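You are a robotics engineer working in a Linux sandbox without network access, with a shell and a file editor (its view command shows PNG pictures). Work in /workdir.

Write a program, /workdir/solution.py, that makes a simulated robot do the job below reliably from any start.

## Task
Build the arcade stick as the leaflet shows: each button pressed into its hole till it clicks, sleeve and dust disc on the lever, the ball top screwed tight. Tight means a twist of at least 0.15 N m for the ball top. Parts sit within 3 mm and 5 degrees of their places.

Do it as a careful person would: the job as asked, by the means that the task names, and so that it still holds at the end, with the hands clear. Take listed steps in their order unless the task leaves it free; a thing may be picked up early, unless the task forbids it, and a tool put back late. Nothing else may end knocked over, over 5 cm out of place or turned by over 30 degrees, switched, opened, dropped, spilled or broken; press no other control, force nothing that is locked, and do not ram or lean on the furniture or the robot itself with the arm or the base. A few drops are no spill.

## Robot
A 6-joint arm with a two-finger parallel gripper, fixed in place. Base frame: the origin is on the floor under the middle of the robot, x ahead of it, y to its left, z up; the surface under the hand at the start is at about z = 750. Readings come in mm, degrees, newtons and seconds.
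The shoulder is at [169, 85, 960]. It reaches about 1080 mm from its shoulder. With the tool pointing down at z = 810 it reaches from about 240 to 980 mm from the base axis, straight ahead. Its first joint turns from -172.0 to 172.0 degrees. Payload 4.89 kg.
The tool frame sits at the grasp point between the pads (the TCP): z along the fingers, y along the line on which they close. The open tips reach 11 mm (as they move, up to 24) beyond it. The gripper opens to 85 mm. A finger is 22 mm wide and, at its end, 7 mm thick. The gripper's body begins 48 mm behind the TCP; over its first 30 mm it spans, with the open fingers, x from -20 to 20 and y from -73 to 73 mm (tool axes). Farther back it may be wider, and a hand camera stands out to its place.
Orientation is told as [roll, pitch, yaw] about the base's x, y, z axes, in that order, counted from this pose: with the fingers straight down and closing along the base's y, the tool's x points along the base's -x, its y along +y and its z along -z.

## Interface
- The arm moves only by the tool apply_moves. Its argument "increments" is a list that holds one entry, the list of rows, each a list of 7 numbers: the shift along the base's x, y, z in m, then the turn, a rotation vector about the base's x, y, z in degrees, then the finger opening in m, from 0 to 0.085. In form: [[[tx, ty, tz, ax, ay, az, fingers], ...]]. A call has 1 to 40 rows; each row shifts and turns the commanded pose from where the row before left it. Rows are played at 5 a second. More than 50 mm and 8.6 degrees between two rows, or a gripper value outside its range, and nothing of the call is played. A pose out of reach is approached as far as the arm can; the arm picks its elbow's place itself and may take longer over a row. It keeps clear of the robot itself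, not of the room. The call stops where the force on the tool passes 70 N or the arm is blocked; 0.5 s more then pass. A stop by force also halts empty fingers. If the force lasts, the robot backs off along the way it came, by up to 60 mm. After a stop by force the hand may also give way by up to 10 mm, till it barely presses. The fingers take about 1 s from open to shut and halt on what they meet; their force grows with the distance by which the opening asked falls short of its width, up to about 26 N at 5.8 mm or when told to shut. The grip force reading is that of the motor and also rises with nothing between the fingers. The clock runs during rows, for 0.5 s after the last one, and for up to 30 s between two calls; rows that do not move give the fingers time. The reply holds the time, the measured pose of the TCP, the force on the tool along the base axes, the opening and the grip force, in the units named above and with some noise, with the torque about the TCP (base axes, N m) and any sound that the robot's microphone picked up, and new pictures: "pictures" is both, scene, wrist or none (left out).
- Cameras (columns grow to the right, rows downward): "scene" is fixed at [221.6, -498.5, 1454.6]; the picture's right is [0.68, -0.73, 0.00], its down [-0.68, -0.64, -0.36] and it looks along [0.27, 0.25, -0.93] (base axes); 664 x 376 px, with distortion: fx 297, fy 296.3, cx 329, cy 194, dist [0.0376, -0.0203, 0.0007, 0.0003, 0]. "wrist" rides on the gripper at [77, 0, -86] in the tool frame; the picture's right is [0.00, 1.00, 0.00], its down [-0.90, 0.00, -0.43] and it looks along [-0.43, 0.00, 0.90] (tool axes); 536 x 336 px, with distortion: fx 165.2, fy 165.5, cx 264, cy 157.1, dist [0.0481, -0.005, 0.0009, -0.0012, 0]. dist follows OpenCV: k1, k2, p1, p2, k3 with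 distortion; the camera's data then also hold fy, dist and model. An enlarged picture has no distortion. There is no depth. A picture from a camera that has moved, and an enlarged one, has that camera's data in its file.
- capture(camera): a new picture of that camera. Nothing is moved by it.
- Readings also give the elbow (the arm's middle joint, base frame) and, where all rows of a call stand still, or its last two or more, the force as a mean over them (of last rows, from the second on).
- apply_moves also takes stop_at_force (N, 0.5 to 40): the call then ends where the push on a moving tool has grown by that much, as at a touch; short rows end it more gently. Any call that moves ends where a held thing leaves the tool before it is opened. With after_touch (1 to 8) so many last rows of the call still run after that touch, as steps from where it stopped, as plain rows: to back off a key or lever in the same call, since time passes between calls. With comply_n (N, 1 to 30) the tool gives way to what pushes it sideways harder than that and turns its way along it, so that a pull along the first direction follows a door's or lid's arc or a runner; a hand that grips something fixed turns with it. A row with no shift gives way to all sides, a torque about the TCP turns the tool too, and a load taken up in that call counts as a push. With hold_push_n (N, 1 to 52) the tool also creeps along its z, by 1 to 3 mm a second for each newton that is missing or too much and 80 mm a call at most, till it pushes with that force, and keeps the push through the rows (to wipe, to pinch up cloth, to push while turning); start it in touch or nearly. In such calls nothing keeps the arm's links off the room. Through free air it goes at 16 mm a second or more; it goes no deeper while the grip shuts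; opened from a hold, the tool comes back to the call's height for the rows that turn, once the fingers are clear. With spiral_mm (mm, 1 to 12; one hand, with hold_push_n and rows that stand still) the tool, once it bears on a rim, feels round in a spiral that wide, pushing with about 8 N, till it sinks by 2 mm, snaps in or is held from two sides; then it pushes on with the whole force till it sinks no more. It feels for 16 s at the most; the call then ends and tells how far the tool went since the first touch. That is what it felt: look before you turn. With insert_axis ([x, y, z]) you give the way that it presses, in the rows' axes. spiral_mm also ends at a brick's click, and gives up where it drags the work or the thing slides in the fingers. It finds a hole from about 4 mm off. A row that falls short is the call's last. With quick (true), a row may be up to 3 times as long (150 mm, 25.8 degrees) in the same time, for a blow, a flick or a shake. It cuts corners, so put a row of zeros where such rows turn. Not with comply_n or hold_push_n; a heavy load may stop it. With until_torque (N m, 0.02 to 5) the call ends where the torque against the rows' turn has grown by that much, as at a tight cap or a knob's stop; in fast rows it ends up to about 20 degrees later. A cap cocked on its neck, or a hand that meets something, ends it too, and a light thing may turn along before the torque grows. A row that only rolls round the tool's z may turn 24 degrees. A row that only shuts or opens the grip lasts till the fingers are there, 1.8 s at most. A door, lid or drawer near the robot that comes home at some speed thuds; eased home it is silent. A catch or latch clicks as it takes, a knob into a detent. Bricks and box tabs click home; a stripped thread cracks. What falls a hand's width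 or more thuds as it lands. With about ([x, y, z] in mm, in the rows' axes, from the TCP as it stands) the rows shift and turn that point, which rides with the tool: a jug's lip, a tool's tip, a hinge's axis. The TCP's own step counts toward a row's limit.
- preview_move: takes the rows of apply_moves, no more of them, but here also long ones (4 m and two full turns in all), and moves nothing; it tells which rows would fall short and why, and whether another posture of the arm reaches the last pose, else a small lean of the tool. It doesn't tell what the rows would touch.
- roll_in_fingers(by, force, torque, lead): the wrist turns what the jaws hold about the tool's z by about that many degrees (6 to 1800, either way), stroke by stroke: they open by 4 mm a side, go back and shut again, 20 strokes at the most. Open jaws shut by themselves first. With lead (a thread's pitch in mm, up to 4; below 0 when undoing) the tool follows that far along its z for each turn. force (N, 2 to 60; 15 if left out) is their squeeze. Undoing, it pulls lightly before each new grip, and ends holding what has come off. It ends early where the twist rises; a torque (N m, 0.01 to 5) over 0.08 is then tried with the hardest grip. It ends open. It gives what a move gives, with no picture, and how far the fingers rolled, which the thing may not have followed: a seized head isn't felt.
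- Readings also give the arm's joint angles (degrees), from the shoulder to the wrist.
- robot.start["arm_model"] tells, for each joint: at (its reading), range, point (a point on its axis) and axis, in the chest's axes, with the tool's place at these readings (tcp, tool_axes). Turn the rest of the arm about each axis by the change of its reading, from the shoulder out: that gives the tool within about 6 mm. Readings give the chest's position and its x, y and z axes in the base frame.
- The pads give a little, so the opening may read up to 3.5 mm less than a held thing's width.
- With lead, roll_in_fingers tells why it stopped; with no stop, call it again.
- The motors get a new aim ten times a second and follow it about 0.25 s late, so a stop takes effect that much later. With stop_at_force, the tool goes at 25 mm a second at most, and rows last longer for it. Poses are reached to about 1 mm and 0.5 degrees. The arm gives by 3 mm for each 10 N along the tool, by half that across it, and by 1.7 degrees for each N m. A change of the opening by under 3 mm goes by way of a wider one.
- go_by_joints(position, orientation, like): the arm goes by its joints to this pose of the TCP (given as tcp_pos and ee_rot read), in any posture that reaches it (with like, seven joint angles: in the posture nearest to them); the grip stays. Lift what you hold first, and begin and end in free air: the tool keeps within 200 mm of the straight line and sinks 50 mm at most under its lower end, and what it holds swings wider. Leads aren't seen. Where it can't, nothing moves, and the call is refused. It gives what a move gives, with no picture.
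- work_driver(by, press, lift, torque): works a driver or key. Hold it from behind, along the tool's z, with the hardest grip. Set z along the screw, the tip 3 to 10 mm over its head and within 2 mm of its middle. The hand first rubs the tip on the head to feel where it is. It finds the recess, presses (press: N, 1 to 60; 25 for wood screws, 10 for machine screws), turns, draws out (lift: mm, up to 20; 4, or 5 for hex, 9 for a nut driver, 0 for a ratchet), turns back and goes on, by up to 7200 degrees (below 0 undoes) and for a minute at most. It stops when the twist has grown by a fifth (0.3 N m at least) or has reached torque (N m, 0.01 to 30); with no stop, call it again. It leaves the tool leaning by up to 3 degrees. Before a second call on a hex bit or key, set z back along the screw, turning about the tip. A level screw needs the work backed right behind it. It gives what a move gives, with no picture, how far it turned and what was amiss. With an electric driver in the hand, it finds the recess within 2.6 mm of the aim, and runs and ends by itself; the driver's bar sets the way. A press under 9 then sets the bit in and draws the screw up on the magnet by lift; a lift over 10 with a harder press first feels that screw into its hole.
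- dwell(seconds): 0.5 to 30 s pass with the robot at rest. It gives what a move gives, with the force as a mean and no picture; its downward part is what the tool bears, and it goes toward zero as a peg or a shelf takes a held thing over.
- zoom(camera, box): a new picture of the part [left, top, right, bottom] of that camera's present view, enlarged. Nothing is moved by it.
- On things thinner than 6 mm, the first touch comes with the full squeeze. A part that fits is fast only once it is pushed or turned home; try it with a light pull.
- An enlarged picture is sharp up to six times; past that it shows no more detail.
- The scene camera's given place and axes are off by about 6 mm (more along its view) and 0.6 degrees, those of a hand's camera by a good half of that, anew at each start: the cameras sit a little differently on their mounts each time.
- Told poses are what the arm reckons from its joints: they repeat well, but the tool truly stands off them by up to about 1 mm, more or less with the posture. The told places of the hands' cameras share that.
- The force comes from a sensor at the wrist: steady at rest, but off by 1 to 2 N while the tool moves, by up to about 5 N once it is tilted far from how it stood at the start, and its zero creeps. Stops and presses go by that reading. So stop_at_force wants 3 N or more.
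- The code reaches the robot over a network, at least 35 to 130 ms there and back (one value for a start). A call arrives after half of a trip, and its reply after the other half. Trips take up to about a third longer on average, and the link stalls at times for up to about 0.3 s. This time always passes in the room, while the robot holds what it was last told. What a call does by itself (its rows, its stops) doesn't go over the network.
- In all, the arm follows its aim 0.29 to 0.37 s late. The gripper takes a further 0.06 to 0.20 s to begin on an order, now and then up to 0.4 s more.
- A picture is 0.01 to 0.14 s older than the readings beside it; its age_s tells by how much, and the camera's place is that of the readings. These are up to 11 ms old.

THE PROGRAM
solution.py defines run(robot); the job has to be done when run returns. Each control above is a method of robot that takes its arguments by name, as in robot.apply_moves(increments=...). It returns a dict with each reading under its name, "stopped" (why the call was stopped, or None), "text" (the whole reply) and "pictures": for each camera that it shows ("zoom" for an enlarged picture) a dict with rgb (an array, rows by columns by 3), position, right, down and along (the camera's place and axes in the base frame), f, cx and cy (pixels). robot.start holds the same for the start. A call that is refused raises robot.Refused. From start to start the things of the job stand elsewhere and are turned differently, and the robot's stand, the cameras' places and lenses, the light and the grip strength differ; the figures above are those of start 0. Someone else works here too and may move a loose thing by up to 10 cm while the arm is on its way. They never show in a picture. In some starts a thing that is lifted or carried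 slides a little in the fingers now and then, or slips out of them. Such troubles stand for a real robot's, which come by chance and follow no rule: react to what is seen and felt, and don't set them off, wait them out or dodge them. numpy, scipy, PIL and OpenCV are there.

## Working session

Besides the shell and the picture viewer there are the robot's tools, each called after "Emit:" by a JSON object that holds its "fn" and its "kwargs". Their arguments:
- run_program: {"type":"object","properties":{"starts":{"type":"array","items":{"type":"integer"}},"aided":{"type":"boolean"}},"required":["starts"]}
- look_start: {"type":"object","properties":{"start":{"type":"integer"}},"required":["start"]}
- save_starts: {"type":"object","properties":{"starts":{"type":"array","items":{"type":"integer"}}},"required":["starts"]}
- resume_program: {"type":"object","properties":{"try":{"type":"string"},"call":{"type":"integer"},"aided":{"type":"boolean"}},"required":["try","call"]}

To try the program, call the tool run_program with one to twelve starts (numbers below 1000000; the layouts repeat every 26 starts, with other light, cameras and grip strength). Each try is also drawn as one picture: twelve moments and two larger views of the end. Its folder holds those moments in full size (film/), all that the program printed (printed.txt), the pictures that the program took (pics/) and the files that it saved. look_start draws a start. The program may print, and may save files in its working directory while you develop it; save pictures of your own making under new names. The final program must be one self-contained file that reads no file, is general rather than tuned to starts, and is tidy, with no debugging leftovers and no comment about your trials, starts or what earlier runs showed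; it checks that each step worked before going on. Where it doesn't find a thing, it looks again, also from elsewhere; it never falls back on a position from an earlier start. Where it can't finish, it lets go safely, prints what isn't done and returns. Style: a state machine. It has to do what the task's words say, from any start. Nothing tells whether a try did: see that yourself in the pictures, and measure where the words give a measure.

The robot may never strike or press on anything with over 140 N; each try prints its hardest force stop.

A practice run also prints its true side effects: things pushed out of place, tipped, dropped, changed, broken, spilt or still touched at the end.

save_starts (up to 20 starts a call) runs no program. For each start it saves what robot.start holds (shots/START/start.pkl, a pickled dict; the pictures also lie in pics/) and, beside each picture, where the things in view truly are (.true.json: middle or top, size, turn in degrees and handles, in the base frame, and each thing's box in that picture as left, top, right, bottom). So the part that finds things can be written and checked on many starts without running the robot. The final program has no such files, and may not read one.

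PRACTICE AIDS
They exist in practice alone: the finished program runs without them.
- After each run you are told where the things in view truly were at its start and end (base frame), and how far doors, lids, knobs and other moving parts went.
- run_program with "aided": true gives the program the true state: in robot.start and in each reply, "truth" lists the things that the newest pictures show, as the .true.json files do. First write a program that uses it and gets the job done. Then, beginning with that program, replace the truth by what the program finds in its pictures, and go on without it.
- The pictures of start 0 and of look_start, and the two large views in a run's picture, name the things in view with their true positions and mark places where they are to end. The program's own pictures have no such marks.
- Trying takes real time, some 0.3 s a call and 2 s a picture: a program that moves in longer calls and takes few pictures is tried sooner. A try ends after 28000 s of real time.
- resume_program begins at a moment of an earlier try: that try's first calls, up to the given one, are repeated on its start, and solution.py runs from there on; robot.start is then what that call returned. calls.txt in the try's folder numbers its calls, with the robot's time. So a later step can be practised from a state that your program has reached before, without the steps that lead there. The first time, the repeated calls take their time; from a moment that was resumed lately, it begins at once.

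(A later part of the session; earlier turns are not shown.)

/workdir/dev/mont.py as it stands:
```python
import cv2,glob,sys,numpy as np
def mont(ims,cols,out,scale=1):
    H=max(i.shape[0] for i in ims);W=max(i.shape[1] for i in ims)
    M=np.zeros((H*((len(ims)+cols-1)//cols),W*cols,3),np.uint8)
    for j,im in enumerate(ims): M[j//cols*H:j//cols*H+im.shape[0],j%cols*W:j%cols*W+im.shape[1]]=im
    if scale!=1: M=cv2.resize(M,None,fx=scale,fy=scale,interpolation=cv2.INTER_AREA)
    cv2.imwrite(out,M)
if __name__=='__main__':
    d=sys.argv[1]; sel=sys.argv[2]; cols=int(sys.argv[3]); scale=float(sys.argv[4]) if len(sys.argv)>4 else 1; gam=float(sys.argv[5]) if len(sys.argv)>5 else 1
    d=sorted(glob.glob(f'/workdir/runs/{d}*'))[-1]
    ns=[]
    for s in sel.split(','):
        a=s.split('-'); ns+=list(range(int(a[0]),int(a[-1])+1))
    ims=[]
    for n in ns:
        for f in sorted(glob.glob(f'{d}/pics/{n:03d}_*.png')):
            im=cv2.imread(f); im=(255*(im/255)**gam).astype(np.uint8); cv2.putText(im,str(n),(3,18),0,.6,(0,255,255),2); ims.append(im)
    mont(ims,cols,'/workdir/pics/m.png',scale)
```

```bash
cd /workdir && cat src/c_view.py; cat dev/trace.py; cat dev/x_lever.py; cat dev/lg.py dev/seq.py; ls tries 2>/dev/null | tail -20; ls
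```

```text
# ---------------------------------------------------------------- cameras

class View:
    """A picture and its camera. The mount error is a shift and a turn in the camera's own axes."""

    def __init__(self, picture, mount_error=np.zeros(6), balance=1.0):
        self.rgb = picture["rgb"].astype(np.float32) * balance
        self.size = np.array(self.rgb.shape[1::-1])
        self.focal = np.array([picture["f"], picture.get("fy", picture["f"])])
        self.middle = np.array([picture["cx"], picture["cy"]])
        self.dist = np.asarray(picture.get("dist", np.zeros(5)), float)
        self.told_place = np.asarray(picture["position"], float)
        self.told_axes = Rotation.from_matrix([picture["right"], picture["down"], picture["along"]]).as_matrix()
        self.correct(mount_error)
        self.blocks = []       # what is known to be in the way: (middle, axes, half sizes)
        self.blur = 1.0

    def correct(self, mount_error):
        self.place = self.told_place + mount_error[:3] @ self.told_axes
        self.axes = turn(mount_error[3:]) @ self.told_axes

    def project(self, points):
        local = (points - self.place) @ self.axes.T
        flat = local[..., :2] / np.maximum(local[..., 2:], 1e-3)
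        if self.dist.any():
            r2 = np.minimum(np.sum(flat ** 2, -1, keepdims=True), 5.0)
            flat = flat * (1 + self.dist[0] * r2 + self.dist[1] * r2 ** 2)
        return flat * self.focal + self.middle

    def rays(self, pixels):
        flat = seen = (pixels - self.middle) / self.focal
        for _ in range(5):
            r2 = np.sum(flat ** 2, -1, keepdims=True)
            flat = seen / (1 + self.dist[0] * r2 + self.dist[1] * r2 ** 2)
        return unit(np.concatenate([flat, np.ones_like(flat[..., :1])], -1) @ self.axes)

    def on_level(self, pixels, z):
        rays = self.rays(pixels)
        return self.place + rays * (z - self.place[2]) / np.minimum(rays[..., 2:], -0.05)

    def shows(self, pixels, margin=2):
        return np.all((pixels >= margin) & (pixels <= self.size - 1 - margin), -1)

    def pixel_size(self, point):
        return float((point - self.place) @ self.axes[2] / self.focal[0])

    def hides(self, points):
        hidden = np.zeros(len(points), bool)
        for middle, axes, half in self.blocks:
            start, way = (points - middle) @ axes, (self.place - points) @ axes + 1e-9
            ends = (np.array([-half, half])[:, None] - start) / way
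            hidden |= np.maximum(ends.min(0).max(1), 0) < ends.max(0).min(1)
        return hidden

    @cached_property
    def edge_field(self):
        """The direction of the edges at each pixel as a complex doubled angle; faint in mere shading or grain."""
        dy, dx = np.gradient(cv2.GaussianBlur(np.log(self.rgb + 12), (0, 0), self.blur), axis=(0, 1))
        power = (dx * dx + dy * dy).sum(2) + 1e-9
        slope = np.sqrt(power)
        shading = cv2.GaussianBlur(slope, (0, 0), 3 * self.blur)
        ridge = np.maximum(slope - 0.8 * shading, 0) ** 2
        return ((dx + 1j * dy) ** 2).sum(2) / power * ridge / (ridge + 2 * np.median(power) + (0.15 * shading) ** 2)


def sample(image, pixels):
    grid = np.clip(pixels, -1e4, 1e4).astype(np.float32)
    return cv2.remap(image, grid[..., 0], grid[..., 1], cv2.INTER_LINEAR, borderMode=cv2.BORDER_REPLICATE)


class Eye:
    """The hand camera."""

    def __init__(self, robot, arm):
        self.robot, self.arm = robot, arm
        self.picture = robot.start["pictures"]["wrist"]
        view = View(self.picture)
        self.place = (view.place - arm.position) @ arm.axes
        self.axes = view.axes @ arm.axes
        self.mount_error = np.zeros(6)
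        colours = view.rgb.reshape(-1, 3) + 1
        grey = np.median(colours[colours.min(1) > 0.6 * colours.max(1)], 0)
        self.balance = grey.mean() / grey

    def stand(self, target, axes, distance, off_axis=8.0):
        """Where the TCP has to be for the camera to see the target from a distance, clear of the fingers."""
        sight = np.array([-np.sin(np.radians(off_axis)), 0.0, np.cos(np.radians(off_axis))])
        return target - axes @ (self.place + distance * sight)

    def whole(self):
        """The camera's whole field as it stands now, with a stale picture."""
        right, down, along = self.axes @ self.arm.axes.T
        picture = dict(self.picture, position=self.arm.place_of(self.place), right=right, down=down, along=along)
        view = View(picture, self.mount_error)
        view.blocks = self.arm.finger_blocks()
        return view

    def look(self, target, height):
        """An enlarged picture round the target that is at least so many mm high."""
        whole = self.whole()
        half = whole.size / 2 * np.clip(height / whole.pixel_size(target) / whole.size[1], 1 / 6, 1)
        middle = np.clip(whole.project(target), half, whole.size - half)
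        reply = self.robot.zoom(camera="wrist", box=np.r_[middle - half, middle + half].tolist())
        view = View(reply["pictures"]["zoom"], self.mount_error, self.balance)
        view.blur = np.clip(0.45 / max(view.pixel_size(target), 0.1), 1.0, 2.0)
        view.blocks = whole.blocks
        return view




# ======== development tracing (not part of the final program)
import pickle as _pickle
np.set_printoptions(precision=1, suppress=True, linewidth=220)
_LOG=[]; _N=[0]; _JOB=[None]; _ST=['']
_DROP=@DROP@   # chance of a deliberate drop per step: buttons, lever parts
def _short(x):
    if isinstance(x,Part): return f"{x.kind}{x.middle.round(1)}t{x.tilt:.0f}b{bearing(x.axis):.0f}s{x.share:.2f}"
    if isinstance(x,Grasp): return f"grasp(c{x.cost:.1f} {_short(x.axes)} {x.point} w{x.width:.0f}{' ROUGH'*x.rough})"
    if isinstance(x,(list,tuple)): return '['+', '.join(_short(y) for y in x)+']'
    if isinstance(x,float): return f"{x:.2f}"
    if isinstance(x,np.ndarray) and x.shape==(3,3):
        t,y=tilt_and_yaw(x); return f"yaw{y:.0f}lean{upright_lean(UP@x):.0f}"
    return str(x)
class _Proxy:
    def __init__(s,r):
        s._r=r; s.start=r.start; s.Refused=r.Refused
        s.rng=np.random.default_rng(int(r.start['pictures']['wrist']['rgb'].sum())); s.plan={}
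    def _drop(s,k):
        j=_JOB[0]
        if not(j and j.hold and _ST[0]=='align' and j.arm.clamped and j.arm.position[2]>j.bench.carry_height-3): return
        d=j.bench.done
        if d not in s.plan:
            far=np.linalg.norm((j.arm.position-j.seat)[:2])
            s.plan[d]=s.rng.uniform(0,far) if s.rng.random()<(1 if d<2 and _DROP[0] else _DROP[d>9]) else None
        if s.plan[d] is None: return
        rows=k['increments'][0]
        for i,row in enumerate(rows):
            s.plan[d]-=1000*np.hypot(row[0],row[1])
            if s.plan[d]<0:
                s.plan[d]=None
                k['increments']=[[r[:6]+[(j.arm.width+25)/1000] if n>=i-1 else r for n,r in enumerate(rows[:i+3])]+[[0]*6+[(j.arm.width+25)/1000]]*3+[[0]*7]*7]
                print('   FORCED DROP left the tool'); return
    def __getattr__(s,n):
        f=getattr(s._r,n)
        def g(**k):
            if n=='apply_moves' and max(_DROP): s._drop(k)
            try: r=f(**k)
            except s.Refused as e: print('   REFUSED',n,e); raise
            _N[0]+=1
            h=[l[7:] for l in r['text'].splitlines() if l.startswith('heard')]
            if 'out of reach' in r['text']: print('   SHORT',[l[45:150] for l in r['text'].splitlines() if 'out of reach' in l])
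            if 'spiral_mm' in k: print('   SPIRAL',[l[-30:] for l in r['text'].splitlines() if 'first touch' in l])
            if r.get('stopped') or h or n=='roll_in_fingers' or 'spiral_mm' in k:
                why=str(r.get('stopped')).replace('stopped in ','').replace('the force on the tool changed by as much as was asked','TOUCH').split('; the commanded')[0]
                print(f"   #{_N[0]} {n[:4]} p={np.array(r['tcp_pos'])} w={r['grip_width']} F={np.array(r['contact_force'])} {why[:(200 if n!='apply_moves' else 50)]} {h or ''}")
            if n=='zoom':
                j=_JOB[0]; a=j.arm; p=dict(r['pictures']['zoom']); p['rgb']=cv2.imencode('.png',p['rgb'])[1]
                _LOG.append(dict(n=_N[0],pic=p,p=a.position.copy(),R=a.axes.copy(),w=a.width,state=_ST[0],done=j.bench.done,case=j.bench.case,hold=j.hold and (j.hold.point.copy(),j.hold.axis.copy()),e=j.eye.mount_error,bal=j.eye.balance,truth=r.get('truth'),parts=[(q.kind,q.middle.copy(),q.axis.copy()) for q in j.bench.parts]))
            return r
        return g
_look=Eye.look
def _look2(self,target,height):
    v=_look(self,target,height); _LOG[-1].update(blur=v.blur,target=np.array(target),height=height); return v
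Eye.look=_look2
def _wrap_state(name):
    f=getattr(Job,name)
    def g(self):
        _JOB[0]=self; _ST[0]=name; b=self.bench
        print(f"[{b.done}] {name} #{_N[0]} t={self.arm.reply['time']:.0f} pic={len(_LOG)}")
        r=f(self)
        if name=='survey': print('   ',' '.join(f"{p.kind}{p.share:.2f}" for p in b.parts))
        if name=='find_case': print('   ',b.case)
        if name=='calibrate': print('   ',self.eye.mount_error,b.case)
        if name=='approach' and r is State.GRASP: print('   ',_short(self.plan))
        if name in('grasp','align') and self.hold: print('    hold',self.hold.point,f'up-lean {upright_lean(self.hold.axis):.0f}',self.hold.lean,'w',self.arm.width,_short(self.setting) if name=='align' else '')
        if name=='set_down': print('    at',self.arm.position,_short(self.arm.axes))
        return r
    setattr(Job,name,g)
for _s in State:
    if hasattr(Job,_s.name.lower()): _wrap_state(_s.name.lower())
def _wrap_fn(name,states,fmt):
    f=globals()[name]
    def g(*a,**k):
        r=f(*a,**k)
        if _ST[0] in states: print('     ',name,fmt(a,r))
        return r
    globals()[name]=g
def _wrap_m(name,fmt):
    f=getattr(Job,name)
    def g(*a):
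        r=f(*a); print('     ',name,fmt(a,r)); return r
    setattr(Job,name,g)
_wrap_m('measure',lambda a,r:_short(r))
def _fp(a,r):
    _LOG[-1].setdefault('found',[]).append((r.kind,r.middle,r.axis,r.share,len(a[0])))
    return f"pic{len(_LOG)-1} x{len(a[0])} {_short(a[1])} -> {_short(r)}"
_wrap_fn('find_pose',('search',),_fp)
_wrap_fn('fit_case',('align','find_case','check','inspect'),lambda a,r:f"d={r[0]-a[1]} share={r[2]:.2f}")
_wrap_fn('search_case',('find_case','calibrate'),lambda a,r:_short(r))
_wrap_fn('find_held',('align',),lambda a,r:f"d={(r.middle-a[1].middle)@a[2]} turn={swing(a[1].axis,r.axis)@a[2][:,1]:.1f} share={r.share:.2f}")
_wrap_fn('fit_outline',('check',),lambda a,r:f"d={r.middle-a[1].middle} share={r.share:.2f}")
_run=run
def run(robot):
    try: _run(_Proxy(robot))
    finally:
        _pickle.dump(_LOG,open('log.pkl','wb'))
        print('END done',_JOB[0].bench.done,'calls',_N[0],'pics',len(_LOG),'t',_JOB[0].arm.reply['time'])
        print(' '*4000)

# ======== experiment: lever parts only
_survey=Job.survey
def _sv(self):
    r=_survey(self)
    if self.bench.done==0: self.bench.done=10
    return r
Job.survey=_sv
Bench.filled=property(lambda s:0)
import sys,glob,pickle,cv2,numpy as np
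sys.path.insert(0,'/workdir/dev')
from sol import *
from mont import mont
np.set_printoptions(precision=2,suppress=True,linewidth=200)
def load(run):
    d=sorted(glob.glob(f'/workdir/runs/{run}'))[-1]
    L=pickle.load(open(d+'/log.pkl','rb'))
    for i,l in enumerate(L):
        l['pic']['rgb']=cv2.imdecode(l['pic']['rgb'],1); l['i']=i
    return L
def view(l):
    v=View(l['pic'],l['e'],l['bal'])
    a=Arm.__new__(Arm); a.position,a.axes,a.width=l['p'],l['R'],l['w']; v.blocks=a.finger_blocks()
    if l['case'] is not None: v.blocks.append(case_block(l['case']))
    v.blur=l.get('blur') or np.clip(.45/v.pixel_size(v.on_level(v.size/2,840 if l['state']=='align' else 765)),1,2)
    return v
def show(l,pts=None,S=1,gamma=.6,txt=''):
    v=view(l); im=(255*np.clip(v.rgb[...,::-1]/255,0,1)**gamma).astype(np.uint8).copy()
    if S!=1: im=cv2.resize(im,None,fx=S,fy=S,interpolation=cv2.INTER_CUBIC)
    if pts is not None:
        for q in v.project(pts): cv2.circle(im,tuple(np.rint((q+.5)*S-.5).astype(int)),1 if S>1 else 0,(255,0,255),-1)
    cv2.putText(im,f"{l['i']} [{l['done']}] {l['state']} {txt}",(3,16),0,.55,(0,255,255),2); return im
if __name__=='__main__':
    L=load(sys.argv[1]); ns=[]
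    for s in sys.argv[2].split(','):
        a=s.split('-'); ns+=list(range(int(a[0]),int(a[-1])+1))
    mont([show(L[n]) for n in ns if n<len(L)],int(sys.argv[3]),'/workdir/pics/m.png',float(sys.argv[4]) if len(sys.argv)>4 else 1)
import sys,re,glob
# compact state sequence of runs
AB=dict(search='SE',unscrew='UN',find_case='FC',calibrate='CAL',survey='SV',approach='a',grasp='g',align='l',lower='w',press='p',check='ck',screw='SC',set_down='SD',study_ball='SB',recover='RC',inspect='IN',give_up='GU')
for d in sorted(glob.glob('/workdir/runs/'+sys.argv[1])):
    t=open(d+'/printed.txt').read(); steps={}
    for m in re.finditer(r'^\[(\d+)\] (\w+) #(\d+)|^   (SPIRAL)|(left the tool)',t,re.M):
        if m[1]: k=int(m[1]); steps.setdefault(k,[]).append(AB.get(m[2],m[2].upper()))
        else: steps[k].append('~' if m[4] else '!DROP')
    out=[]
    for k,s in steps.items():
        s=' '.join(s)
        if s not in('a g l w p','a g l w ck','a g l w SC ck','FC CAL SV a g l w p','IN'): out.append(f'[{k}] {s[:int(sys.argv[2]) if len(sys.argv)>2 else 150]}')
    print(d.split('/')[-1],' '.join(re.findall(r'END done.*|Traceback',t)),'|',' '.join(out))
bak
dev
pics
runs
shots
solution.py
src
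start0
```

```bash
cd /workdir && python3 dev/seq.py '022*' 600; grep -n "study_ball" -A6 runs/022_start32/printed.txt | head -50
```

```text
022_start31 END done 13 calls 664 pics 219 t 1478.9 | [0] FC CAL SV [10] a SE a g l !DROP RC ck SE a g l w ck [11] a g l !DROP RC ck SE a a g a SE a SE a SE SV a SE a SE a g a g a g l w ck [12] a g SD SB a g l !DROP RC ck SE a g SD SB a g SD SB a g l w ~ l w ~ SD SB a g SD SB a g l w SC ck
022_start32 END done 12 calls 865 pics 208 t 1658.9 | [0] FC CAL SV [10] a g l !DROP RC ck SE a g l w ck [11] a g l !DROP RC ck SE a a g a g a g a g a g a a g a a a a g a SE a g l w ~ ck [12] a g SD SB a g l !DROP RC ck SE a a g SD SB SE a g SD SB SE a g SD SB SE a g SD SB SE a g SD SB SE a g SD SB SE a g SD SB SE a g SD SB SE a g SD SB SE a g SD SB SE a g SD SB SE a g SD SB SE a GU
022_start33 END done 13 calls 767 pics 336 t 1765.3 | [0] FC CAL SV [10] a g l !DROP RC ck SE a g l w ck [11] a g l !DROP RC ck SE a SE a SE SV a SE a SE a SE SV a SE a g a SE a g l w ck [12] a g SD SB a g l !DROP RC ck SE a a g SD SB a g SD SB a g l w SC ck
022_start53 END done 13 calls 423 pics 90 t 959.6 | [0] FC CAL SV [10] a g l !DROP RC ck SE a g l w ck [11] a g l !DROP RC ck SE a g l w ck [12] a a g a g a g SD SB a g SD SB a g l !DROP RC ck SE a g SD SB a g SD SB a g SD SB a g l FC l w SC ck
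121:[12] study_ball #250 t=463 pic=62
122-      measure ball[291.9 652.6 765.8]t0b0s0.74
123-      measure ball[290.5 651.9 765.8]t0b0s0.96
124-      measure ball[290.9 651.8 765.9]t0b0s0.97
125-      measure ball[290.5 652.5 765.8]t0b0s0.68
126-      measure ball[291.7 652.1 765.9]t0b0s0.90
127-[12] approach #279 t=528 pic=67
--
160:[12] study_ball #384 t=698 pic=111
161-      measure ball[355.7 665.9 766.2]t0b0s0.68
162-      measure ball[355.3 665.9 766.2]t0b0s0.65
163-      measure ball[355.1 665.8 766.2]t0b0s0.89
164-      measure ball[355.6 667.2 766.1]t0b0s0.93
165-      measure None
166-[12] search #409 t=751 pic=116
--
176:[12] study_ball #432 t=793 pic=120
177-      measure ball[530.7 592.1 766.2]t0b0s0.74
178-      measure ball[531.7 592.7 766. ]t0b0s0.89
179-      measure ball[530.9 593.6 766.1]t0b0s0.79
180-      measure None
181-[12] search #452 t=839 pic=124
182-      find_pose pic126 x2 ball[530.3 594.1 766.1]t0b0s0.83 -> ball[530.8 594.  764.5]t0b0s0.77
--
191:[12] study_ball #471 t=873 pic=128
192-      measure ball[531.  590.6 766.2]t0b0s0.76
193-      measure ball[531.7 591.2 766.1]t0b0s0.56
194-      measure ball[531.5 591.8 766.1]t0b0s0.74
195-      measure None
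196-[12] search #491 t=918 pic=132
197-      find_pose pic134 x2 ball[530.5 591.8 766.1]t0b0s0.83 -> ball[530.6 591.9 766.8]t0b0s0.74
--
206:[12] study_ball #516 t=961 pic=136
207-      measure ball[531.3 590.6 766.2]t0b0s0.74
208-      measure ball[531.3 591.6 766.1]t0b0s0.68
209-      measure ball[531.8 591.8 766.1]t0b0s0.73
210-      measure None
211-[12] search #536 t=1005 pic=140
212-      find_pose pic142 x2 ball[531.  592.1 766.1]t0b0s0.83 -> ball[530.9 592.1 766. ]t0b0s0.76
--
221:[12] study_ball #555 t=1038 pic=144
222-      measure ball[530.8 591.3 766.1]t0b0s0.74
223-      measure ball[531.3 591.6 766.1]t0b0s0.61
224-      measure ball[531.3 592.2 766. ]t0b0s0.73
225-      measure None
226-[12] search #575 t=1083 pic=148
227-      find_pose pic150 x2 ball[529.8 592.6 766.1]t0b0s0.82 -> ball[530.6 592.8 764.8]t0b0s0.75
--
236:[12] study_ball #594 t=1117 pic=152
237-      measure ball[530.5 590.8 766.2]t0b0s0.74
```

```bash
cd /workdir && python3 dev/lg.py 022_start32 112-117 3 0.8
```

```text
(no output)
```

View /workdir/pics/m.png

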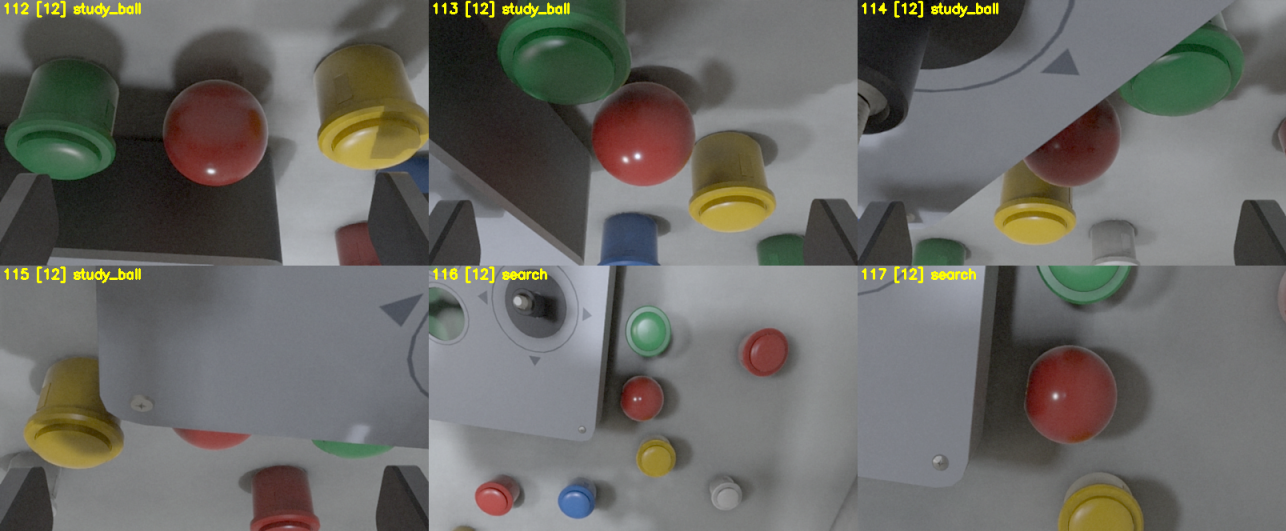

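```bash
cd /workdir && grep -n "^\[11\]" runs/022_start33/printed.txt | head -1; awk '/^\[11\]/{f=1} /^\[12\]/{f=0} f' runs/022_start33/printed.txt | cut -c1-200 | grep -v "s0.[0-4][0-9]$\|s-0" | head -90
```

```text
37:[11] approach #81 t=142 pic=27
[11] approach #81 t=142 pic=27
      measure disc[738.4 330.1 764.2]t0b0s0.87
    grasp(c0.4 yaw48lean8 [ 1.3  0.  17.6] w38)
[11] grasp #85 t=150 pic=28
    hold [ 1.7 -0.  16.9] up-lean 8 None w 36.7 
[11] align #89 t=158 pic=28
   FORCED DROP left the tool
[11] recover #90 t=164 pic=28
[11] check #93 t=169 pic=28
      fit_case d=[-0.3 -0.2 -0.4  0. ] share=0.96
      fit_outline d=[0. 0. 0.] share=0.00
[11] search #96 t=172 pic=30
      find_pose pic33 x2 disc[728.5 403.7 750.8]t0b0s0.93 -> disc[728.4 403.9 752.2]t0b43s0.72
[11] approach #105 t=185 pic=34
      measure None
[11] search #109 t=204 pic=35
      find_pose pic37 x2 disc[729.  404.1 750.8]t0b0s0.75 -> disc[729.8 404.9 749.5]t3b-166s0.66
[11] approach #117 t=214 pic=38
[11] search #117 t=214 pic=38
      find_pose pic122 x2 disc[476.7  67.6 750.8]t0b0s0.30 -> disc[469.5   5.9 683.3]t41b-90s0.73
[11] survey #268 t=596 pic=131
    green0.75 red0.75 blue0.74 yellow0.74 red0.73 green0.73 yellow0.71 white0.71 blue0.70 white0.69 ball0.86
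[11] approach #318 t=675 pic=159
[11] search #318 t=675 pic=159
      find_pose pic162 x2 disc[729.  405.2 750.8]t0b0s0.71 -> disc[731.4 405.7 748.1]t3b-180s0.53
[11] approach #325 t=686 pic=163
[11] search #325 t=686 pic=163
      find_pose pic165 x2 disc[729.2 404.4 750.8]t0b0s0.68 -> disc[728.9 404.6 752.2]t0b-12s0.68
[11] approach #331 t=696 pic=166
      measure None
[11] search #335 t=710 pic=167
      find_pose pic169 x2 disc[849.5 421.4 750.8]t0b0s0.31 -> disc[843.4 408.1 749.6]t74b79s0.61
      find_pose pic191 x2 disc[854.5 498.5 750.8]t0b0s0.31 -> disc[835.9 496.3 764.2]t48b-14s0.69
      find_pose pic245 x2 disc[476.6  67.7 750.8]t0b0s0.35 -> disc[488.3  64.9 737.3]t38b-90s0.56
[11] survey #493 t=1090 pic=262
    red0.75 green0.74 blue0.74 yellow0.73 red0.73 yellow0.73 white0.73 green0.71 blue0.70 white0.69 ball0.89
[11] approach #543 t=1176 pic=290
[11] search #543 t=1176 pic=290
      find_pose pic293 x2 disc[729.6 405.4 750.8]t0b0s0.74 -> disc[727.9 404.7 752.4]t1b12s0.73
[11] approach #550 t=1187 pic=294
      measure disc[730.  404.4 750.8]t0b0s0.74
    grasp(c2.1 yaw-18lean-0 [ 0.   0.  19.4] w38)
[11] grasp #554 t=1200 pic=295
   #560 appl p=[730.3 404.5 784.8] w=50.3 F=[0.6 0.3 0.9] row 11: TOUCH 
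[11] approach #561 t=1212 pic=295
      measure None
[11] search #567 t=1223 pic=296
      find_pose pic298 x2 disc[729.4 403.6 750.8]t0b0s0.75 -> disc[729.9 404.6 750. ]t2b-162s0.69
[11] approach #575 t=1234 pic=299
      measure disc[728.9 404.4 750.8]t0b0s0.76
    grasp(c34.8 yaw120lean36 [10.4  0.  21.6] w38)
[11] grasp #579 t=1251 pic=300
   #581 appl p=[731.1 400.8 773.6] w=50.3 F=[-2.3  0.   1.1] row 19: TOUCH 
    hold [ 9.7  0.  21. ] up-lean 36 None w 36.7 
[11] align #584 t=1263 pic=300
      fit_case d=[-0.1  0.2 -0.1  0.1] share=0.53
      find_held d=[-0.6 -0.3  2.3] turn=0.1 share=0.96
    hold [ 9.  -0.3 23.3] up-lean 36 None w 36.7 [yaw60lean36, 1.63]
[11] lower #590 t=1270 pic=302
[11] check #594 t=1280 pic=302
      fit_case d=[-0.  -0.3  0.2 -0.1] share=0.97
      fit_outline d=[-0.  -0.2  0.1] share=0.82
```

```bash
cd /workdir && python3 dev/lg.py 022_start33 31-34,166,294,295,299,37 3 0.8
```

```text
(no output)
```

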